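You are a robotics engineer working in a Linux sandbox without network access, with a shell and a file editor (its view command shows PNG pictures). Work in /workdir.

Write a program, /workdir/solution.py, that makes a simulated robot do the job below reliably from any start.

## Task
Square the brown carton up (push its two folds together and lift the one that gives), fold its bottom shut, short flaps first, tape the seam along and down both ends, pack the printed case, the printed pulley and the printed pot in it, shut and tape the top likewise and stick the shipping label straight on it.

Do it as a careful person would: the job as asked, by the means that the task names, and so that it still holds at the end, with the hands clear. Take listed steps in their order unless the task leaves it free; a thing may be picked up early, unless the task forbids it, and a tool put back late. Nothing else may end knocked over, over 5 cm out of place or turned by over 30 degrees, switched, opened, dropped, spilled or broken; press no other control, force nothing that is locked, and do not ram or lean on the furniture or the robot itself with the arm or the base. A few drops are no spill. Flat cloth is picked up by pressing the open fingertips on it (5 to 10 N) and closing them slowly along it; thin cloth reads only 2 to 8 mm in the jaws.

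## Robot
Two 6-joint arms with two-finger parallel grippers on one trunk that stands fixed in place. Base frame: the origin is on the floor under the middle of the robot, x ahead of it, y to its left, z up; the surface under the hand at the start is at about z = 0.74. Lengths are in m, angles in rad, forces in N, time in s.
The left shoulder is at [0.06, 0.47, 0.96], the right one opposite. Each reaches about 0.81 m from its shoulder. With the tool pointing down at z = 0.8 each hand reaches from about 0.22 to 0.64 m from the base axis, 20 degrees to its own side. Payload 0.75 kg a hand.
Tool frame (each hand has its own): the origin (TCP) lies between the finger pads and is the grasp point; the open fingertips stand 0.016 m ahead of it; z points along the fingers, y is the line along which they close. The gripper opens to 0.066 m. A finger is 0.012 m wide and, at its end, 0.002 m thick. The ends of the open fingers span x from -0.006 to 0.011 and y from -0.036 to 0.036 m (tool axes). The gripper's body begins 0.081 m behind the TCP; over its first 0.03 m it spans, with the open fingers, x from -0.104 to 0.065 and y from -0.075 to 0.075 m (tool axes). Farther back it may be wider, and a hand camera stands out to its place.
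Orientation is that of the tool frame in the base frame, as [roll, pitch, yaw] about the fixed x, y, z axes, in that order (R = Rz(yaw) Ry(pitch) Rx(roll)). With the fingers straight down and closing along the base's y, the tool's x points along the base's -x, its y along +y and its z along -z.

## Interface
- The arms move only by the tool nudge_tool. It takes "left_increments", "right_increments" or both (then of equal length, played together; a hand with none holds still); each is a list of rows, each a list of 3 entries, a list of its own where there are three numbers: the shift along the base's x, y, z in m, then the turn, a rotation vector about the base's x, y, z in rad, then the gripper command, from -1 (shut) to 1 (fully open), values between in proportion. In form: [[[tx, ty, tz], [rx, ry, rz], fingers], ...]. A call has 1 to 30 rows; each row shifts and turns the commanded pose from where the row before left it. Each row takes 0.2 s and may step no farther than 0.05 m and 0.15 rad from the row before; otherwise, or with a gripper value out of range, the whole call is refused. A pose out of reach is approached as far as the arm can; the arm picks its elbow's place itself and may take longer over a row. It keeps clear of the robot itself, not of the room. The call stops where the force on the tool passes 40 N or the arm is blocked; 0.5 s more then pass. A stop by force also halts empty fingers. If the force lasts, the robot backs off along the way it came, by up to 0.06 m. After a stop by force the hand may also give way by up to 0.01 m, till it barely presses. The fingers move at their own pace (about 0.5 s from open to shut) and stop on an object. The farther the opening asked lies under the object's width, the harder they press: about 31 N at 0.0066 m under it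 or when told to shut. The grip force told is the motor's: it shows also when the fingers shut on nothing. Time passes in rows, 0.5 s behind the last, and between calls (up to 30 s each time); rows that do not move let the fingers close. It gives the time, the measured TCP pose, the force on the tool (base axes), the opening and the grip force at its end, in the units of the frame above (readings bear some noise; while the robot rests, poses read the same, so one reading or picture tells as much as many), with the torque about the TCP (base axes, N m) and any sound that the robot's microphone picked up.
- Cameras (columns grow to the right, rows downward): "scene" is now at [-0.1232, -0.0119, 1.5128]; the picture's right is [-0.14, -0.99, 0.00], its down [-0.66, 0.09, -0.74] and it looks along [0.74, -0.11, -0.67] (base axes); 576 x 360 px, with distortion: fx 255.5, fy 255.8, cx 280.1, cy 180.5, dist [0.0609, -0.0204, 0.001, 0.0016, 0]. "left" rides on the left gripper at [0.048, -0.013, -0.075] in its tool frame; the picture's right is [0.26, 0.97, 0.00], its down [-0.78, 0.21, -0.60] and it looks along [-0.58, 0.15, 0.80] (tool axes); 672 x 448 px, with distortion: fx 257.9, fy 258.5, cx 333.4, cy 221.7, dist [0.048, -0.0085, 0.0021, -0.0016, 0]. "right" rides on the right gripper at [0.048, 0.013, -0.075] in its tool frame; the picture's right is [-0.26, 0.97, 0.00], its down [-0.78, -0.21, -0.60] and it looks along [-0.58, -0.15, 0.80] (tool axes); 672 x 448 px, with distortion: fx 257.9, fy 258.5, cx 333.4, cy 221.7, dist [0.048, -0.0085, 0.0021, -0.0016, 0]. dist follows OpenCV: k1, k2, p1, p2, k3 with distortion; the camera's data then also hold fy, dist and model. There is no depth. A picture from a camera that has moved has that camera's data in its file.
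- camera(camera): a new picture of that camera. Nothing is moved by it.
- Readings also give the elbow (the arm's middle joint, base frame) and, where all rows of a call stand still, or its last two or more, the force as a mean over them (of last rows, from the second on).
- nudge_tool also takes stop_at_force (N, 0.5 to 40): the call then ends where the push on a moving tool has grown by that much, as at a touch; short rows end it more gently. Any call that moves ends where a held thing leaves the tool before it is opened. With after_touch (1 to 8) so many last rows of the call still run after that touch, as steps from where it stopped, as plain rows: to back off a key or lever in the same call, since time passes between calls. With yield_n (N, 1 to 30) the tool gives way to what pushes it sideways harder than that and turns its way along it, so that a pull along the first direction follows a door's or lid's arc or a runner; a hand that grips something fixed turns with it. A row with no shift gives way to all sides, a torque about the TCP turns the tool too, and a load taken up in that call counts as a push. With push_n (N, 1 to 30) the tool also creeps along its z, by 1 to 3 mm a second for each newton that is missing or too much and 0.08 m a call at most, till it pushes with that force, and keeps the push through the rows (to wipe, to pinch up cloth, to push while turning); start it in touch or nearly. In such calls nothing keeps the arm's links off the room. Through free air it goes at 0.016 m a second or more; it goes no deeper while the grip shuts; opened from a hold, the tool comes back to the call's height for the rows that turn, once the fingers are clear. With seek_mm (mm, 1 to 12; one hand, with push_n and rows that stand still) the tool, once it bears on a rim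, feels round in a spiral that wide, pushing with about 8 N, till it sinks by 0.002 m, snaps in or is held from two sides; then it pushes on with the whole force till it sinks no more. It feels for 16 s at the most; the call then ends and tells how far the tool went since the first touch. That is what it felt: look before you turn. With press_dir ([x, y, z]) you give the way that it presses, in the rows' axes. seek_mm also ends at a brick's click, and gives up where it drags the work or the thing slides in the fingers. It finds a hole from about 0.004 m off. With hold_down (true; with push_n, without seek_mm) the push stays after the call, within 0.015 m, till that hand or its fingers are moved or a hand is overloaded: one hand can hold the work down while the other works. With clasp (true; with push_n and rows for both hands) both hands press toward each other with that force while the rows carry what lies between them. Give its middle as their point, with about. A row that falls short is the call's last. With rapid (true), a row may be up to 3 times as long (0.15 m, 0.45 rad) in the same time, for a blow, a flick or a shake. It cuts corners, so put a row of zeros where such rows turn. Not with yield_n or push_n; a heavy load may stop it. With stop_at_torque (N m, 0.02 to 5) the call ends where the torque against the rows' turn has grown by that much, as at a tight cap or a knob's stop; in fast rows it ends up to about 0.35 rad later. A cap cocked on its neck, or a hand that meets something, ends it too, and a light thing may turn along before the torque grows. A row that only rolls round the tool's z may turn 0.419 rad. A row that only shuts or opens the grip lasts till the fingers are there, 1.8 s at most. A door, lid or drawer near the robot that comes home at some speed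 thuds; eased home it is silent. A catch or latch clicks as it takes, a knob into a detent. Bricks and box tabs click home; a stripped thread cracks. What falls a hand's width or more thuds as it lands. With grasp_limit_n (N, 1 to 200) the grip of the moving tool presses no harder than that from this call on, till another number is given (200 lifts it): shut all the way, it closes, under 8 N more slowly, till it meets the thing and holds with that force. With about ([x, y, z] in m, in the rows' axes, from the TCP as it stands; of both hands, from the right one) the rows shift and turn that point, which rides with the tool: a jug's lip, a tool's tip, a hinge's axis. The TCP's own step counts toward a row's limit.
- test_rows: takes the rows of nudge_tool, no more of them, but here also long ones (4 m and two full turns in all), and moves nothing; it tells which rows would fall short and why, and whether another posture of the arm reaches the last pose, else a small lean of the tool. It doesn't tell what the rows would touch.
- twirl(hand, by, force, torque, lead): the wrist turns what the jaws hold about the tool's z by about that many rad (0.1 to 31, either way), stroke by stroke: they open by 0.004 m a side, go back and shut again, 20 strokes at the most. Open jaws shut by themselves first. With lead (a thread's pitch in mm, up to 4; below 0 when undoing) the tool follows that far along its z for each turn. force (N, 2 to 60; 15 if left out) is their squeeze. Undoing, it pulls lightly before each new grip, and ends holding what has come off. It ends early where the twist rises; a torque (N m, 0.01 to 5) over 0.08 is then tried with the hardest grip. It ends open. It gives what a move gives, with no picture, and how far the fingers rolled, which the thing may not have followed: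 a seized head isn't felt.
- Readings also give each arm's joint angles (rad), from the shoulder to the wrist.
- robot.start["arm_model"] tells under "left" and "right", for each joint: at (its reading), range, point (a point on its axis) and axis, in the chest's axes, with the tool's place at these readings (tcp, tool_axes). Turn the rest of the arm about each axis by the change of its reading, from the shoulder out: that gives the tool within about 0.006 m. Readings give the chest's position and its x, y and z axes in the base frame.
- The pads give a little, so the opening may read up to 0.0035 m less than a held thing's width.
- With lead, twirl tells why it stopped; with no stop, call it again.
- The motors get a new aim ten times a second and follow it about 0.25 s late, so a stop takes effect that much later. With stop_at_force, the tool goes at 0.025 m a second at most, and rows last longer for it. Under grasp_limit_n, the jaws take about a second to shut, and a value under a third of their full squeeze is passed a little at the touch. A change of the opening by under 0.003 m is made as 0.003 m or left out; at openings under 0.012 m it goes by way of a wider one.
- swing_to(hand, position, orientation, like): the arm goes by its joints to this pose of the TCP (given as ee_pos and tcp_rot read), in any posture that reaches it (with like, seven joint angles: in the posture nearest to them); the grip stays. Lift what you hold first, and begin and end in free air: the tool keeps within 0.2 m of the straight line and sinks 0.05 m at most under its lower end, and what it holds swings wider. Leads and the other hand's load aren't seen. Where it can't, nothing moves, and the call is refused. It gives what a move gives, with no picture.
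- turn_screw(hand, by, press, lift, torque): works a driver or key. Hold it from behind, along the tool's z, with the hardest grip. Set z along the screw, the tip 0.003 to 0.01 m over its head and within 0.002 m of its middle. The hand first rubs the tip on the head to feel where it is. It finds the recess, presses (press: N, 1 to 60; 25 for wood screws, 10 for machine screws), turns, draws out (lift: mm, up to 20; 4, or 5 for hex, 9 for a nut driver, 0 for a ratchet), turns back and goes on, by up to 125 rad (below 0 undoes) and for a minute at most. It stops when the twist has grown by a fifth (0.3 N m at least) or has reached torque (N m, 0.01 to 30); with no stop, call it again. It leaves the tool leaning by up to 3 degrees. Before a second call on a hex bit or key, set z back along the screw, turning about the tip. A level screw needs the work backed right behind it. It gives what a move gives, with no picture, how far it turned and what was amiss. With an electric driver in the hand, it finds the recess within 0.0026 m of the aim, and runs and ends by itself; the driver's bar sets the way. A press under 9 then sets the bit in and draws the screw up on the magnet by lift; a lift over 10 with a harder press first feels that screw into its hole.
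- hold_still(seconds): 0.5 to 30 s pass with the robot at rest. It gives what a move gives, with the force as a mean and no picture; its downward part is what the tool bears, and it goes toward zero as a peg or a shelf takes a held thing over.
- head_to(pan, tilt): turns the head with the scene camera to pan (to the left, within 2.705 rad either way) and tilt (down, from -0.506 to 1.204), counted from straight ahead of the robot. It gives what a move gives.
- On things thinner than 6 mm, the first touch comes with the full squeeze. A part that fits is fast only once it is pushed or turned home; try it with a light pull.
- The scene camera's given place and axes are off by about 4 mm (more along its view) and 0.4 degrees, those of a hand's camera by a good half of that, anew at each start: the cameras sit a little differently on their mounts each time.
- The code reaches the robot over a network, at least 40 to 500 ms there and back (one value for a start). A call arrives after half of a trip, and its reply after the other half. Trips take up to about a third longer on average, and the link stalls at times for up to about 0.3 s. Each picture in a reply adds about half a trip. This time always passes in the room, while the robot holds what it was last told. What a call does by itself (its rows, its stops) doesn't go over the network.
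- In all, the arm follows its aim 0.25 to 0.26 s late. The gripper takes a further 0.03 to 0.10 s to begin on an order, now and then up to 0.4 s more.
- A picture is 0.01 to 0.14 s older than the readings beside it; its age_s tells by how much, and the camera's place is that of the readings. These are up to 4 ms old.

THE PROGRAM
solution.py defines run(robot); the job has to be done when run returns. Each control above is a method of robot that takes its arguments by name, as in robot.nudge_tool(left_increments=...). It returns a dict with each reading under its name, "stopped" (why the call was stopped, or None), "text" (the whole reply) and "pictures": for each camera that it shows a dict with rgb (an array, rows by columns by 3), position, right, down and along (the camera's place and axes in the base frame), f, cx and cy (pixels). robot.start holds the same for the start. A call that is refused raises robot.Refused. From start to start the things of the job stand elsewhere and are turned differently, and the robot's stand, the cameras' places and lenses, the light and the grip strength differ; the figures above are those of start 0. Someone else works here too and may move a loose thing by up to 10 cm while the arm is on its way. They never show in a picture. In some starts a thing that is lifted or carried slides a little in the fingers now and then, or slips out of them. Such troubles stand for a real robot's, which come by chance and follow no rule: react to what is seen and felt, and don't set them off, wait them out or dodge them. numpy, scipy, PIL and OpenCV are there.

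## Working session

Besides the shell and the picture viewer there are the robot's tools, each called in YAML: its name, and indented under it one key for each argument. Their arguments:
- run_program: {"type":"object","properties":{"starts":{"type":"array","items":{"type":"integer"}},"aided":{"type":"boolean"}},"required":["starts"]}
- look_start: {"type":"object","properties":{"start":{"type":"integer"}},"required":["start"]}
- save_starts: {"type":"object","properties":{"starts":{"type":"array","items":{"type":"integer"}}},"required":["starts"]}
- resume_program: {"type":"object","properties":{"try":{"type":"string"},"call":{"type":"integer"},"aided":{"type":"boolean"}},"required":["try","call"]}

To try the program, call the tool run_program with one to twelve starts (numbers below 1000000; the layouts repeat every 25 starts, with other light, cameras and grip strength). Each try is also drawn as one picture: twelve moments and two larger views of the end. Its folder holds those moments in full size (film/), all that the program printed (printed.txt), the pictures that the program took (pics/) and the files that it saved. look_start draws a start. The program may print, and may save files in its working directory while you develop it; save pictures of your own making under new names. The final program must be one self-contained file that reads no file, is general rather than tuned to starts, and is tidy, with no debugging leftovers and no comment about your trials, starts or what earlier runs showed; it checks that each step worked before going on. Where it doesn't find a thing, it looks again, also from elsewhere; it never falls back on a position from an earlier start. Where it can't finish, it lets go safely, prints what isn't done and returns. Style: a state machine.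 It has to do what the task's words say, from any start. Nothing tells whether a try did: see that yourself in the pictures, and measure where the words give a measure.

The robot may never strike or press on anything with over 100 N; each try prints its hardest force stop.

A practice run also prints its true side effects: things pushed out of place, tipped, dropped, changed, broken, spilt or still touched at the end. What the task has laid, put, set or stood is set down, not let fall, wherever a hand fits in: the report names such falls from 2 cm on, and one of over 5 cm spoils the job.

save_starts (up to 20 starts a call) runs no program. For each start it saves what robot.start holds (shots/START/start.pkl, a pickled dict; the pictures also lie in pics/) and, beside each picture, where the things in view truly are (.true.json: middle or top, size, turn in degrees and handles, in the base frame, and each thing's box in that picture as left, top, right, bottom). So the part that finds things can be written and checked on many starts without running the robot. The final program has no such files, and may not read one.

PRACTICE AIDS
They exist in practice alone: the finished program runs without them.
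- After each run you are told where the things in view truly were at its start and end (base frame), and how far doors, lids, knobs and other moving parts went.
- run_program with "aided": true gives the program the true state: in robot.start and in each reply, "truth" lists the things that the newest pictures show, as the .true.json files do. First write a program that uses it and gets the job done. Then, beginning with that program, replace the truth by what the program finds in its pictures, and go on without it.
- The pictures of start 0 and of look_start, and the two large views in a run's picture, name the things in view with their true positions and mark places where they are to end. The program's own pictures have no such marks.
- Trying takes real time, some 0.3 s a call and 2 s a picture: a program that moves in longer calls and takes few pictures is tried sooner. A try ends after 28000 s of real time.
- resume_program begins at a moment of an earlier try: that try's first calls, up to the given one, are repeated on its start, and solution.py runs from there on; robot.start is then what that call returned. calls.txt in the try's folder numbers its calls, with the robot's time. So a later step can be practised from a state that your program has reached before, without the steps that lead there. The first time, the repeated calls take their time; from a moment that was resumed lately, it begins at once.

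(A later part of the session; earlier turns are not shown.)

```bash
cd /workdir && cat src/h_job.py | sed -n 421,780p
```

```text
        """
        body, carton = self.body, self.carton
        body.arms["right"].point = self.hold.roller
        aim, force = vec(along, 0, height), vec(ahead, 0, -down)
        body.move(right=self.hold.pose(carton, aim + self.lack, lean, self.steer, carton.track @ force),
                  step=step, angle=0.05, push=dict(right=carton.track @ force))
        (p, R), (q, S) = body.where("right"), body.goal("right")
        off = (p - q + (R - S) @ self.hold.roller) @ carton.track
        place = aim + self.lack + off
        self.lack = np.clip(self.lack + 0.6 * np.where(np.abs(force) > 2, off, aim - place), -0.025, 0.025)
        gshow(self, f"{mm(aim)[::2]} at{mm(place)} lack{mm(self.lack)} st{deg(self.steer):.0f}", False)
        return place

    def sight_roller(self, place, reach=0.0):
        """How far the left hand's camera sees the roller from a place on the track, and the gun's tilt."""
        near = self.carton.lid + self.carton.track @ (place + 0.008 * X)
        seen, tilt, score = find_roller(self.body.picture("left"), self.carton, near, reach)
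        self.note("sight", (seen - near) @ self.carton.track, deg(tilt), score, None)
        if score < 0.3:
            raise Failed("the tape gun's roller is not where it should be")
        return seen - near, tilt

    def aim_gun(self):
        """Looks at the seam and at the gun, and puts right what is known of both."""
        body = self.body
        self.carton, score = find_seam(body.picture("left"), self.carton)
        self.note("seam", self.carton, score)
        self.lack, self.steer = np.zeros(3), 0.0
        for _ in range(4):
            place = self.roll(-0.15, 0.035, 0)
            off, tilt = self.sight_roller(place, 0.025)
            self.hold = Hold(self.hold.pivot - deg(tilt), self.hold.roller + off @ body.where("right")[1])
            if norm(off) < 0.003 and abs(tilt) < 0.025:
                break
        return "tape_first_half"

    def tape_first_half(self):
        """Up the far end, over its edge and along the seam. The roller runs like a wheel, so it is steered."""
        wall = -END - 0.012
        self.roll(-0.15, -0.038, -2, step=0.02)
        self.roll(-0.145, -0.038, -2)
        for height in (-0.038, -0.034, -0.022, -0.01):
            held = self.roll(wall, height, -2, 3.2)[0]
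        follow = self.lack[0]
        for height in np.arange(-0.004, 0.035, 0.004):
            self.lack[0] = follow
            place = self.roll(wall, height, -2, 3)
            if place[0] > held + 0.008 and height > 0:
                break
        else:
            raise Failed("the roller does not come over the edge")
        self.lack[0] = 0
        self.roll(-0.1, place[2], 0, 1.5)
        self.lack[2] = 0
        place = self.roll(-0.095, 0.012, 0, 0.5, 6)
        veer, expected = 0.0, None
        for along in (-0.07, -0.035, 0, 0.035, 0.035):
            aside = self.sight_roller(vec(place[0], 0, 0.012))[0] @ self.carton.n
            if expected is not None:
                veer = np.clip(veer + 0.4 * (aside - expected) / 0.035, -0.08, 0.08)
            self.steer = np.clip(-veer - aside / (0.05 if along > place[0] + 0.015 else 0.1), -0.14, 0.14)
            start, place = place, self.roll(along, 0.012, 4 + 100 * along * (along > -0.04), 0.5, 6)
            expected = aside + (self.steer + veer) * (place[0] - start[0])
        return "tape_second_half"

    def tape_second_half(self):
        """The left hand makes way, and the roller goes on to the near end and down it."""
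        body, carton = self.body, self.carton
        path = beside_path(carton)
        body.move(left=path[0], push=dict(left=0 * Z))
        body.move(left=path[1:-1], grip=dict(left=-1))
        body.move(left=path[-1], step=0.012, push=dict(left=-14 * Z))
        for along, lean in ((0.05, 22), (0.06, 36), (0.07, 47), (0.08, 47)):
            level = self.roll(along, 0.012, lean, 0.5, 7)[2]
        follow = self.lack[2]
        for along in np.arange(0.09, END + 0.045, 0.007):
            self.lack[2] = follow
            if self.roll(along, 0.012, 47, 0.5, 7)[2] < level - 0.006:
                break
        else:
            raise Failed("the roller does not go over the far edge")
        self.lack[::2], self.steer = 0, 0.0
        self.roll(END + 0.02, -0.024, 47)
        self.roll(END + 0.016, -0.024, 47)
        for height, force in ((-0.024, 2.5), (-0.022, 4.5), (-0.014, 4.5), (-0.03, 4.5), (-0.044, 4.5)):
            self.roll(END + 0.012, height, 47, -force)
        self.roll(END + 0.03, -0.044, 47)
        body.move(right=[self.hold.pose(carton, *stage) for stage in TAPE_WAY[-2:]], step=0.015)
        gshow(self, "off")
        return "put_gun"

    def put_gun(self):
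        body, arm = self.body, self.body.arms["right"]
        self.back_off("left")
        path = gun_path(self.gun_home, self.roll_side, self.hold.pivot)
        body.move(right=swung(path[-1], self.hold.pose(self.carton, (-0.15, 0, 0.07), 0), self.roll_side)[::-1])
        for pose in path[-2:1:-1]:
            body.move(right=pose, step=0.012)
            arm.load = max(0, arm.load[0] - 1), self.hold.middle
        body.grip(right=1)
        self.hold, self.gun_home = None, None
        body.move(right=path[1::-1])
        return "check_tape"

    def check_tape(self):
        """Looks whether the tape runs all along the seam and down both ends."""
        body, carton = self.body, self.carton
        looks = [looking(carton.lid + about_z(carton.yaw) @ vec(along, across, height), carton.lid + END * carton.u,
                         carton.yaw + roll)
                 for along, across, height, roll in itertools.product((0.22, 0.2), (-0.17, -0.21), (0.13, 0.16), (1.8, 1.3))]
        body.go(right=self.easiest("right", looks))
        far = body.picture("right")
        body.rest("right")
        carton = self.see_carton(*(carton.folded(90, angle) for angle in (90, 70, 45)))
        scene = body.picture("scene")
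        self.note_things(scene)
        down = np.outer((0.012, 0.03), Z)
        strip = np.hstack([tape_on(view, points, carton.n) for view, points in (
            (far, carton.lid + END * carton.u - down),
            (scene, carton.lid + np.outer(np.linspace(0.1, -0.1, 12), carton.u)),
            (scene, carton.lid - END * carton.u - down))])
        self.note("tape", strip / 10)
        if strip.min() < 0.06:
            return "fold_long"
        self.taped += 1
        return "turn_over" if carton.up < 0 else "place_shut"

    def span(self):
        """Distance between the fingertips of the two hands."""
        (p, R), (q, S) = map(self.body.where, HANDS)
        return norm(p + R @ TIP - q - S @ TIP)

    def turn_over(self):
        body = self.body
        start = self.carton
        goal = self.plan_packing(Carton((0.39, 0.03), rad(-30), 1, 180 - start.shear, start.flaps))[0]
        goal = self.choose_place(clasp, goal, np.arange(-40, 11, 5))[0]
        paths = turning_paths(start, goal)
        body.go(grip=dict(left=1, right=1), **paths)
        body.move(**{h: paths[h][1] for h in HANDS})
        body.settle(*HANDS)
        self.check_carton()
        body.move(**{h: paths[h][2] for h in HANDS}, step=0.01)
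        for middle, A, lean in turning_frames(start, goal):
            body.move(**clasping(middle, A, lean), step=0.015, angle=0.08,
                      push={h: -9 * side(h) * A[:, 1] for h in HANDS})
            cshow(self, lean)
            if self.span() < 0.148:
                raise Failed("the carton has slipped from the hands")
        self.carton = goal
        body.move(**{h: paths[h][-2] for h in HANDS}, step=0.006, push={h: 0 * Z for h in HANDS})
        body.move(**{h: paths[h][-1] for h in HANDS})
        body.rest()
        self.see_carton(shears=(-4, 0, 4))
        return "place_open"

    def seek_part(self):
        return "pick_part" if self.see_part(self.body.picture("scene"), self.unpacked[0]) else "check_part"

    def pick_part(self):
        body, name = self.body, self.unpacked[0]
        way = self.pick_way(name, self.carton)[0]
        body.go(grip=dict(left=OPENING[name]), left=picking_path(name, self.parts[name][0], *way, self.slot_side))
        for attempt in range(6):
            was = self.parts[name][0]
            path = picking_path(name, was, *way, self.slot_side)
            body.move(left=path[1 + (attempt > 0)])
            body.settle("left")
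            found = self.see_part(body.picture("left"), name)
            self.note(name, found and found[0] - was, found and deg(found[1]), way, body.robot.T["printed " + name]["centre"], body.robot.T["printed " + name]["yaw"], None)
            if not found or norm(found[0] - was) > (0.015 if attempt else 0.04):
                raise Failed("the %s is not under the hand" % name)
            if attempt and norm(found[0] - was) < 0.005:
                break
            if name == "case":
                way = heading(bearing(way[0]) + wrap(found[1] - bearing(way[0]), np.pi)), way[1]
        body.move(left=path[3], step=0.01)
        body.grip(left=-1)
        self.note("width", body.width("left"), None)
        if not GRASPED[name][0] < body.width("left") < GRASPED[name][1]:
            raise Failed("the %s is not in the fingers" % name)
        self.carries = name
        body.move(left=shifted(path[3], 0.03 * Z), step=0.015)
        body.move(left=path[1::-1])
        return "put_part"

    def put_part(self):
        body, name = self.body, self.carries
        path = packing_path(self.see_carton(), name, self.slot_side)
        body.go(left=path)
        body.settle("left")
        self.check_carton()
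        body.move(left=path[1:], step=0.015)
        self.note(body.width("left"), body.lag("left"))
        body.grip(left=-0.4 if name == "pot" else 1)
        self.carries = None
        body.move(left=path[-2::-1], step=0.02)
        return "check_part"

    def check_part(self):
        """Looks into the carton. If the part is not there, looks for it all round."""
        body, name, carton = self.body, self.unpacked[0], self.carton
        body.go(left=self.easiest("left", [
            looking(carton.foot + 0.27 * Z - 0.03 * heading(carton.yaw + roll), carton.foot, carton.yaw + roll)
            for roll in (0, -0.5, -1.0, -1.5)]))
        view = body.picture("left")
        inside = grid(carton.foot + 0.02 * Z, carton.u, carton.n, (0.22, 0.15), 0.002)
        area = view.sample(inside, coloured(view, name).astype(np.float32)).sum() * 0.002 ** 2
        self.note(name, area * 1e4, body.robot.T["printed " + name])
        if area > 0.0005:
            self.unpacked.remove(name)
            self.room.boxes.pop(name, None)
            body.rest("left")
            self.see_carton()
            return "seek_part" if self.unpacked else "place_open"
        for stop in SURVEY:
            body.go(left=surveying("left", *stop))
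            if self.see_part(body.picture("left"), name):
                return "pick_part"
        raise Failed("the %s is nowhere to be seen" % name)

    def easiest(self, hand, poses):
        return max(poses, key=lambda pose: self.reach([(hand, [pose])])[0])

    def place_shut(self):
        """Slides the sealed carton to where it is out of the way to the label, and both hands reach its lid."""
        self.peeling, goal = self.plan_labelling()
        self.note("goal", goal, self.peeling)
        if self.is_at(goal):
            return "take_label"
        self.drag(goal)
        return "take_label" if self.is_at(goal, 0.012) else "place_shut"

    def take_label(self):
        """Pinches the end that stands out over the feeder, and draws the label off."""
        body = self.body
        before = find_label(body.picture("scene"), *self.label)
        middle, yaw = self.label
        body.go(right=looking(middle - 0.1 * heading(yaw) + 0.17 * Z, middle, yaw))
        *self.label, score = find_label(body.picture("right"), *self.label)
        self.note("label", self.label[0], deg(self.label[1]), score, before[2], body.robot.T["shipping label"], None)
        if score < 0.45:
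            raise Failed("the label is not on its feeder")
        path = peeling_path(self.label, *self.peeling)
        body.go(grip=dict(right=0), right=path)
        body.move(right=path[1])
        body.settle("right")
        after = find_label(body.picture("scene"), *self.label)
        self.note("again", after[0] - before[0], after[2], None)
        if norm(after[0] - before[0]) > 0.008:
            raise Failed("the feeder has been moved")
        body.move(right=path[2], step=0.012)
        body.grip(right=-1)
        body.move(right=path[3:], step=0.012)
        self.carries = "label"
        return "lay_label"

    def lay_label(self):
        """Sets the label straight over the lid, lays it down, and holds its far end while the fingers draw out."""
        body, grasp = self.body, self.peeling[0]
        middle, yaw = place = label_place(self.see_carton())
        strokes = smoothing_path(self.carton)
        body.go(right=laying_path(place, grasp))
        for _ in range(3):
            body.move(right=laying_path(place, grasp)[1])
            body.settle("right")
            seen, way, score = find_label(body.picture("scene"), middle + 0.099 * Z, yaw, 0.025, 25, 13)
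            self.note("hangs", seen - middle, deg(way - yaw), score, body.robot.T["shipping label"], deg(yaw), None)
            if score < 0.2:
                self.carries = None
                raise Failed("the label is not in the fingers")
            if abs(way - yaw) < rad(2.5) and norm((seen - middle)[:2]) < 0.008:
                break
            place = middle + about_z(yaw - way) @ ((place[0] - seen) * LEVEL), place[1] + yaw - way
        path = laying_path(place, grasp)
        body.go(grip=dict(left=0), left=strokes)
        body.move(right=path[2], step=0.015)
        body.settle("right")
        self.check_carton()
        body.move(right=path[3:6], step=0.008)
        body.move(left=strokes[1])
        body.move(left=strokes[2], step=0.01, push=dict(left=-9 * Z))
        body.grip(right=-0.7)
        self.carries = None
        body.move(right=path[6], step=0.008)
        body.move(right=path[7])
        body.rest("right")
        return "smooth_label"

    def smooth_label(self):
        body = self.body
        strokes = smoothing_path(self.carton)
        body.move(left=strokes[3:-2], step=0.008)
        body.move(left=strokes[-2], push=dict(left=0 * Z))
        body.move(left=strokes[-1])
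        body.rest("left")
        middle, yaw = label_place(self.see_carton())
        seen, way, score = find_label(body.picture("scene"), middle, yaw, 0.03, 20)
        self.note("label", seen - middle, deg(way - yaw), score, body.robot.T["shipping label"])
        if score < 0.3 or abs(way - yaw) > rad(8):
            print("Not done: the label does not lie straight on the lid.")
        return None

    def back_off(self, hand):
        """Lifts an empty hand off whatever it touches, and takes it to its resting place."""
        body, arm = self.body, self.body.arms[hand]
        p, R = body.goal(hand)
        up, inward = max(0.05, self.carton.top + 0.04 - p[2]) * Z, -from_shoulder(hand, p)
        for path in ([(p + 0.03 * Z, R), (p + up + back * inward, R)] for back in (0, 0.03, 0.08)):
            if arm.margin(arm.follow(densify([(p, R)] + path), arm.goal)) > -0.05:
                body.move(**{hand: path[0]}, push={hand: 0 * Z}, step=0.012)
                body.move(**{hand: path[1]})
                break
        arm.push = np.zeros(3)
        body.rest(hand)

    def recover(self):
        """After a step has gone wrong: sees to what the hands still hold, or gets them clear."""
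        body = self.body
        if self.hold and body.width("right") > 0.015:
            place = (body.goal("right")[0] + body.goal("right")[1] @ self.hold.roller - self.carton.lid) @ self.carton.track
            body.shift("right", max(0.02, 0.06 - place[2]) * Z, push=dict(right=0 * Z), step=0.012)
            return "put_gun"
        if self.carries == "label":
            body.shift("right", 0.06 * Z)
            return "lay_label"
        if self.carries and body.width("left") > 0.6 * GRASPED[self.carries][0]:
            self.back_off("left")
            return "put_part"
        self.hold = self.carries = None
        body.arms["right"].load = 0.0, TIP
        body.grip(**{h: max(body.arms[h].grip, min(1, body.width(h) / 0.033 - 0.5)) for h in HANDS})
        for h in HANDS:
            self.back_off(h)
        return "take_stock"

    def take_stock(self):
        """Looks at how things stand, and tells the step to go on from."""
        now = self.carton
        self.note_things(self.body.picture("scene"))
        if not now.up:
            carton = self.see_carton(*(now.but(shear=shear) for shear in (2, 12, 25, 45, 65, 85)),
                                     shears=(-5, 0, 5))
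            return "stand_up" if carton.shear > 68 else "open_up" if carton.shear > 8 else "place_flat"
        if self.taped == 2:
            self.see_carton()
            return "place_shut"
        if self.taped == 1 and now.up < 0:
            self.see_carton()
            return "turn_over"
        carton = self.see_carton(*(now.folded(*angles) for angles in ((0, 0), (90, 0), (90, 25), (90, 50), (90, 75), (90, 90))))
        return "fold_long" if carton.flaps[carton.up > 0][0] else "place_open"

    def note(self, *what):
        pass
```

```bash
cd /workdir && cat src/f_room.py src/g_paths.py
```

```text
# ---------------------------------------------------------------- room to move

def corners(xs, ys, zs):
    return np.array(list(itertools.product(xs, ys, zs)), float)


# Points on the open gripper, in the tool's axes: fingers, rail, camera, motor and wrist.
GRIPPER = np.vstack([corners([0.004], [-0.034, 0.034], [0.016]),
                     corners([-0.009, 0.02], [-0.045, 0.045], [-0.022]),
                     corners([-0.022, 0.022], [-0.075, 0, 0.075], [-0.081, -0.125]),
                     corners([0.065], [-0.025, 0.025], [-0.067, -0.09]),
                     corners([-0.104], [-0.024, 0.024], [-0.105, -0.14]),
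                     corners([-0.035, 0.035], [-0.035, 0.035], [-0.17, -0.23])])


class Room:
    """The things to keep clear of, as upright boxes."""

    def __init__(self):
        self.boxes = {}
        self.front = 0.0            # x of the table's front edge
        self.put("trunk", vec(-0.025, 0, 0), 0, (0.4, 1.2), 0.833)

    def put(self, name, middle, yaw, size, top):
        self.boxes[name] = vec(*middle[:2], 0), about_z(yaw), vec(size[0] / 2, size[1] / 2, top)

    def beside(self, carton):
        """This room with the standing carton in it."""
        room = Room()
        room.boxes = dict(self.boxes)
        room.put("carton", carton.centre, carton.yaw, (0.227, 0.157), carton.top)
        return room

    def covers(self, name, point):
        middle, R, half = self.boxes[name]
        return (np.abs((point - middle) @ R) < half)[:2].all()

    def clearance(self, points, shifts=np.zeros(3), but=()):
        """Least distance of the points from the boxes (up to 5 cm), for each shift of the points."""
        least = np.full(shifts.shape[:-1], 0.05)
        for name, (middle, R, half) in self.boxes.items():
            low = points[points[:, 2] < half[2] + 0.05]
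            if name not in but and len(low):
                out = np.abs((low - middle) @ R + (shifts @ R)[..., None, :]) - half
                least = np.minimum(least, np.maximum(np.maximum(out[..., 0], out[..., 1]), out[..., 2]).min(-1))
        return least


def gripper_points(poses):
    return np.vstack([p + GRIPPER @ R.T for p, R in poses])


# ---------------------------------------------------------------- paths of the hands

def side(hand):
    return 1 if hand == "left" else -1


def from_shoulder(hand, point):
    return unit((point - vec(0.06, 0.47 * side(hand), 0)) * LEVEL)


def looking(place, target, roll):
    """Tool pose that puts the hand's camera at a place, with a point in the free part of its picture."""
    R = axes(target - place, -heading(roll)) @ about_y(rad(16))
    return place - R @ vec(0.048, 0, -0.075), R


def surveying(hand, place, target, roll):
    mirror = vec(1, side(hand), 1)
    return looking(mirror * place, mirror * (*target, TABLE), roll * side(hand))


def drag_paths(stops, height=0.0):
    """Shut fingertips on the flat or the sealed carton, as it goes through these places."""
    paths = {}
    for h in HANDS:
        points = [(c.lid - 0.003 * Z if c.up else c.foot + 0.012 * Z) - 0.09 * side(h) * c.u + height * Z
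                  for c in stops]
        paths[h] = [tip_at(p, tilted(from_shoulder(h, p), np.clip(250 * (norm(
            (p - vec(0.06, 0.47 * side(h), 0)) * LEVEL) - 0.47), 12, 45))) for p in points]
    return paths


def opened(carton, slide, shear=90):
    """The lying carton at a stage of its opening. It slides to the right, which makes room on its left."""
    along = [slide * np.interp(s, (20, 80), (0, 1)) + 0.075 * np.cos(rad(s)) for s in (carton.shear, shear)]
    return carton.but(place=carton.centre + (along[1] - along[0]) * carton.u, shear=shear)


def fold_poses(carton, slide, shear, gap=0.0, lift=0.0):
    """Open fingers at the two folds of the opening carton, so far off them and over them.

    The flat carton gives only if it is pushed at the height of its creases. Later the right fingers'
    sides bear on their fold from above, so that they can go on alone once the walls stand upright.
    """
    u, a = carton.u, rad(shear)
    left_fold = opened(carton, slide, shear).foot - (0.11 + 0.075 * np.cos(a)) * u
    right_fold = left_fold + (0.22 + 0.15 * np.cos(a) + 0.002 * np.sin(a)) * u + (0.0027 + 0.153 * np.sin(a)) * Z
    lean = np.interp(shear, (45, 85), (20, 44))
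    depth = np.interp(shear, (25, 45, 85), (0, 0.008, 0.014))
    return {"left": tip_at(left_fold - gap * u + (lift + 0.01 * np.sin(rad(lean))) * Z,
                           tilted(u, lean), vec(-0.001, 0, 0.016)),
            "right": tip_at(right_fold + gap * u + lift * Z, tilted(-u, np.interp(shear, (20, 45, 85), (24, 5, -12))),
                            vec(-0.001 - 0.21 * depth, 0, 0.016 - depth))}


def stand_frames(tube, goal):
    """Middle and axes of the carton while it is lifted and turned bottom up."""
    frames = []
    for angle, height in ((0, 0.0785), (16, 0.135), (35, 0.18), (60, 0.18), (92, 0.16), (92, 0.12)):
        f = np.clip((angle - 16) / 74, 0, 1)
        frames.append((tube.foot + (goal.foot - tube.foot) * f + height * Z,
                       about_z(wrap(goal.yaw - tube.yaw) * f) @ turn(tube.u, -rad(angle)) @ tube.R))
    return frames


def stand_path(tube, goal):
    """The left hand takes the upper bottom flap of the lying carton, and stands the carton up by it."""
    a = rad(50)
    held = axes(vec(np.sin(a), np.cos(a), 0), vec(np.cos(a), -np.sin(a), 0))
    grasp = vec(0.075 * np.cos(rad(tube.shear)), -0.098, 0.075 * np.sin(rad(tube.shear)) + 0.002)
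    path = [tip_at(middle + R @ grasp, R @ held, vec(0.004, 0, 0.008)) for middle, R in stand_frames(tube, goal)]
    path[0] = tip_at(tube.centre + tube.R @ grasp, path[1][1], vec(0.004, 0, 0.008))
    back = -0.075 * tube.R @ held[:, 2]
    return [shifted(path[0], back + 0.08 * Z), shifted(path[0], back + 0.012 * Z)] + path


def short_flap_paths(carton):
    """The inner fingertip of each open hand bends a short flap in, until the hand straddles flap and wall."""
    hinge, paths = carton.centre + Carton.SHORT_HINGE * Z, {h: [] for h in HANDS}
    for h, (inward, height) in itertools.product(HANDS, (
            (-0.035, 0.1), (-0.025, 0.062), (0, 0.06), (0.026, 0.048), (0.04, 0.025), (0.042, 0), (0.035, -0.03))):
        out, late = -side(h) * carton.u, np.interp(inward, (-0.025, 0.026), (0, 1))
        lean = -0.21 * out + 0.1 * carton.n if h == "left" else -0.21 * late * out + (0.45 - 0.21 * late) * carton.n
        R = axes(lean - Z, carton.n)
        inner = vec(0.004, -0.034 * np.sign(R[:, 1] @ out), 0.016)
        paths[h].append(tip_at(hinge + (0.11 - inward) * out + height * Z, R, inner))
    return paths


def over_lid(carton, way, lean, *places):
    """Poses with the fingertips at places along the lid, across it and over it.

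    The tool leans toward a direction that is counted from the carton's length.
    """
    R = tilted(heading(carton.yaw + rad(way)), lean)
    return [tip_at(carton.lid + np.array(place) @ np.array([carton.u, carton.n, Z]), R) for place in places]


def long_flap_paths(carton):
    """The right hand backs the carton up while the left folds the far flap; then the right folds the near
    one, and the left takes over both with open fingers."""
    return [("right", over_lid(carton, 90, 38, (-0.02, -0.12, 0.11), (-0.02, -0.12, 0.026), (-0.02, -0.083, 0.026))),
            ("left", over_lid(carton, -18, 40, (-0.04, 0.125, 0.12), (-0.04, 0.125, 0.056), (-0.04, 0.048, 0.054),
                              (-0.04, 0.02, 0.042), (-0.04, 0.012, 0.026), (-0.04, 0.024, 0))),
            ("right", over_lid(carton, 90, 38, (-0.02, -0.115, 0.026), (0, -0.115, 0.06), (0, -0.058, 0.058),
                               (0, -0.032, 0.044), (0, -0.023, 0.026), (0, -0.03, 0),
                               (0, -0.03, 0.04), (0, -0.12, 0.1))),
            ("left", over_lid(carton, -18, 40, (-0.04, 0.038, 0.076))
             + over_lid(carton, 0, 35, (-0.09, 0.004, 0.076), (-0.09, 0.002, 0)))]


class Hold:
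    """How the tape gun sits in the right hand: its nose sinks as it is lifted."""
    GRASP = vec(-0.061, -0.016, -0.003)
    WEIGHT, GIVE = 4.5, 0.13                        # N, and rad for each N m about the roll's axis

    def __init__(self, pivot=37, roller=None):
        self.pivot = pivot
        self.R = about_y(-rad(pivot)) * (1, -1, -1)
        self.middle = self.R @ (0.025 * X - self.GRASP)
        self.roller = self.R @ (ROLLER - self.GRASP) if roller is None else roller

    def pose(self, carton, place, lean, steer=0.0, force=np.zeros(3)):
        """The roller at a place on the carton's track, the handle leaning ahead.

        The pads give, so the hand turns farther than the gun when the roller presses.
        """
        G = about_z(-steer) @ axes(-carton.n, -Z * np.cos(rad(lean)) + carton.u * np.sin(rad(lean)))
        p, R = tip_at(carton.lid + carton.track @ place, G @ self.R.T, self.roller)
        torque = np.cross(R @ self.roller, force) + np.cross(R @ self.middle, self.WEIGHT * Z)
        return p, turn(carton.n, self.GIVE * torque @ carton.n) @ R


def gun_path(gun, roll=0, pivot=35):
    """From over the lying gun down to its handle, and up again while its nose stays on the table.

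    The wrist is near one end of its roll; `roll` tells which, if that is settled.
    """
    middle, yaw = gun
    grasp = middle + about_z(yaw) @ Hold.GRASP
    askew = wrap(yaw - bearing(from_shoulder("right", grasp)))
    roll = np.copysign(1, roll or askew)
    way = heading(yaw - askew + roll * max(roll * askew, rad(11)))
    R = axes(-Z, way)
    path = [(grasp + height * Z, R) for height in (0.13, 0.045, 0)]
    for angle in (12, 25, pivot, pivot + 10, pivot + 20):
        a = rad(angle)
        path.append((grasp + (0.214 * np.sin(a) + 0.026 * (np.cos(a) - 1)) * Z,
                     turn(np.cross(Z, way), rad(max(0, angle - pivot))) @ R))
    return path + [shifted(path[-1], 0.13 * Z)]


def swung(first, last, way):
    """From one pose to another by a turn round the vertical, to the left (1) or to the right (-1)."""
    angle = way * (way * (bearing(last[1][:, 1]) - bearing(first[1][:, 1])) % (2 * np.pi))
    poses = [between(first, (last[0], about_z(-angle) @ last[1]), f) for f in np.linspace(0, 1, 16)]
    return [(first[0] + (p - first[0]) * f, about_z(angle * f) @ R) for f, (p, R) in zip(np.linspace(0, 1, 16), poses)]


def clasping(middle, A, lean, gap=0.0):
    """Open fingertips of both hands on the long walls of the carton, whose axes are A.

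    The tips hold only while they stand nearly square on the card.
    """
    poses = {}
    for h, roll in zip(HANDS, (163, 25)):
        out, line = side(h) * Y, about_y(rad(roll)) @ X
        z = np.cross(out, line) * np.sin(rad(lean)) - out * np.cos(rad(lean))
        poses[h] = tip_at(middle + A @ ((Carton.WIDTH / 2 + Carton.BOARD + gap) * out - 0.02 * Z),
                          A @ axes(z, np.cross(line, z)))
    return poses


def turning_frames(start, goal):
    """Middle and axes of the carton, and the hands' lean, while it is turned over in the air."""
    high = vec(0.385, -0.01, 0.98)
    stages = ([(start.centre + height * Z, start.yaw, 0, -12) for height in (0, 0.06)]
              + [(high, rad(-15), 45 * k, 4 * k - 8) for k in range(5)]
              + [(goal.centre + height * Z, goal.yaw, 180, 12) for height in (0.08, 0.015, -0.002)])
    return [(middle, about_z(yaw) @ about_y(-rad(angle)), lean) for middle, yaw, angle, lean in stages]


def turning_paths(start, goal):
    frames = turning_frames(start, goal)
    (a, A, first), (b, B, last) = frames[0], frames[-1]
    poses = ([clasping(a + 0.1 * Z, A, first - 20, 0.025), clasping(a, A, first, 0.015)]
             + [clasping(*frame) for frame in frames]
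             + [clasping(b + 0.005 * Z, B, last, 0.015), clasping(b + 0.13 * Z, B, last + 25, 0.03)])
    return {h: [pose[h] for pose in poses] for h in HANDS}


def holding(name, foot, way, lean, sign):
    """The left hand on a part whose foot is at a point. The pot is taken by its wall, to this side of it."""
    return tip_at(foot + (PART_SIZES[name][2] - 0.012) * Z, tilted(way, lean),
                  vec(0.004, 0.023 * sign * (name == "pot"), 0.006))


def picking_path(name, foot, way, lean, sign):
    return [holding(name, foot + height * Z - back * way, way, lean, sign)
            for height, back in ((0.19, 0.03), (0.09, 0.02), (0.04, 0.005), (0, 0))]


OPENING = {"case": 1, "pulley": 1, "pot": -0.05}
GRASPED = {"case": (0.045, 0.056), "pulley": (0.044, 0.055), "pot": (0.002, 0.012)}
# Places along and across the carton, near its middle, where the short flaps do not sweep.
SLOTS = {"case": (0, 0.03), "pulley": (-0.028, -0.035), "pot": (0.028, -0.035)}


def packing_path(carton, name, sign):
    """The gripper is too broad to go in upright: it leans, and sets the part down by the wall it points at."""
    along, across = SLOTS[name] * vec(1, sign)
    path = []
    for f, height, roll in ((0.2, 0.21, 16), (0.6, 0.17, 10), (1, 0.11, 0), (1, 0.017, 0)):
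        p, R = holding(name, carton.foot + f * (along * carton.u + across * carton.n) + height * Z,
                       np.sign(across) * carton.n, 25, sign)
        path.append((p, turn(carton.n, -rad(roll)) @ R))
    return path


def towing_paths(stops):
    """The left hand pinches the left short flap of the standing carton, as that goes through these places."""
    return {"left": [tip_at(c.centre - 0.112 * c.u + (Carton.SHORT_HINGE + Carton.FLAP - 0.022) * Z,
                            tilted(-c.n, 10 if c.up > 0 else 24)) for c in stops]}


def beside_path(carton):
    """The left hand makes way for the tape gun, and holds the lid down next to the seam."""
    return (over_lid(carton, 0, 35, (-0.095, 0.002, 0.03), (-0.115, 0.05, 0.07), (-0.09, 0.12, 0.07))
            + over_lid(carton, -50, 50, (-0.01, 0.09, 0.04), (-0.01, 0.055, 0.025), (-0.01, 0.055, 0)))


def pinching(label, grasp, pitch, ahead=0.0, back=0.0, height=0.0):
    """The right hand on the near end of a label that lies at (middle, bearing); or so far from there.

    grasp tells how many degrees askew the hand points, and to which side its camera stands.
    """
    (middle, yaw), (askew, roll) = label, grasp
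    way, a = heading(yaw), rad(pitch)
    R = turn(way * np.sin(a) + Z * np.cos(a), rad(askew)) @ axes(way * np.cos(a) - Z * np.sin(a), roll * np.cross(Z, way))
    return tip_at(middle + (0.017 - LABEL_SIZE[0] / 2 + ahead) * way - back * R[:, 2] + height * Z, R)


LABEL_PLACE = vec(-0.008, -0.03, 0)       # on the right half of the lid, along the seam


def label_place(carton):
    return carton.lid + about_z(carton.yaw) @ LABEL_PLACE, carton.yaw


def peeling_path(label, grasp, pitch):
    return [pinching(label, grasp, pitch, *stage) for stage in (
        (0, 0.05, 0.12), (0, 0.05), (), (-0.03, 0, 0.02), (-0.05, 0, 0.07), (-0.05, 0, 0.17))]


def laying_path(place, grasp):
    """The hanging end lands first, and stays where it is while the hand sinks. Then the fingers draw out."""
    return [pinching(place, grasp, *stage) for stage in (
        (20, 0.012, 0, 0.13), (-3, 0, 0, 0.11), (18, 0.014, 0, 0.065), (18, 0.014, 0, 0.05), (22, 0.005, 0, 0.03),
        (27, 0.001, 0, 0.014), (27, 0, 0.035, 0.008), (27, 0, 0.05, 0.12))]


def smoothing_path(carton):
    """The left fingertips come down on the label's far end, and stroke it down to and fro."""
    return over_lid(carton, -45, 52, *(LABEL_PLACE + np.array([
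        (0, 0.14, 0.1), (0.03, 0, 0.04), (0.03, 0, 0), (0.03, 0.014, 0), (-0.036, 0.014, 0), (-0.036, -0.014, 0),
        (0.036, -0.014, 0), (0.036, -0.014, 0.03), (0, 0.14, 0.1)])))


END = Carton.LENGTH / 2 + Carton.BOARD
# The roller's way: its place on the track, and the lean of the gun.
TAPE_WAY = (((-0.15, 0, 0.035), 0), ((-0.15, 0, -0.045), -2), ((-0.125, 0, 0.02), -2), ((0.035, 0, 0.012), 8),
            ((0.08, 0, 0.012), 47), ((0.13, 0, 0.012), 47), ((0.15, 0, -0.05), 47), ((0.15, 0, 0.09), 30))


# ---------------------------------------------------------------- plans
# A plan gives the points of the room that a piece of work takes up, and its (hand, path) pairs.

def shape(*cartons):
    return np.vstack([carton.edges(0.04)[0] for carton in cartons])


def opening(carton, slide):
    shears = [carton.shear] + [s for s in (20, 45, 65, 85, 110, 135) if s > carton.shear]
    stages = [(carton.shear, 0.025, 0.09), (carton.shear, 0.025)] + [(s,) for s in shears]
    poses = [fold_poses(carton, slide, *stage) for stage in stages]
    tube = opened(carton, slide)
    return (shape(*(opened(carton, slide, shear) for shear in shears)),
            [("left", [pose["left"] for pose in poses[:-2]]), ("right", [pose["right"] for pose in poses]),
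             ("left", stand_path(tube, tube)[:4])])


def closing(carton, _):
    roller = carton.lid + np.array([(a, b, -0.068) for a in (-0.16, 0.14, 0.17) for b in (-0.035, 0.035)]) @ (
        np.array([carton.u, carton.n, Z]))
    moves = [("right", [Hold().pose(carton, *stage) for stage in TAPE_WAY]), ("left", beside_path(carton))]
    moves += list(short_flap_paths(carton).items()) + long_flap_paths(carton)
    return np.vstack([shape(carton), roller]), moves + (clasp(carton, _)[1] if carton.up < 0 else [])


def clasp(carton, _):
    paths = turning_paths(carton, carton)
    return shape(carton), [(h, paths[h][:4] if carton.up < 0 else paths[h][-5:]) for h in HANDS]


def packing(carton, sign):
    return shape(carton), [("left", packing_path(carton, name, sign)) for name in SLOTS]


def labelling(carton, grasp):
    return shape(carton), [("right", laying_path(label_place(carton), grasp)), ("left", smoothing_path(carton))]
```

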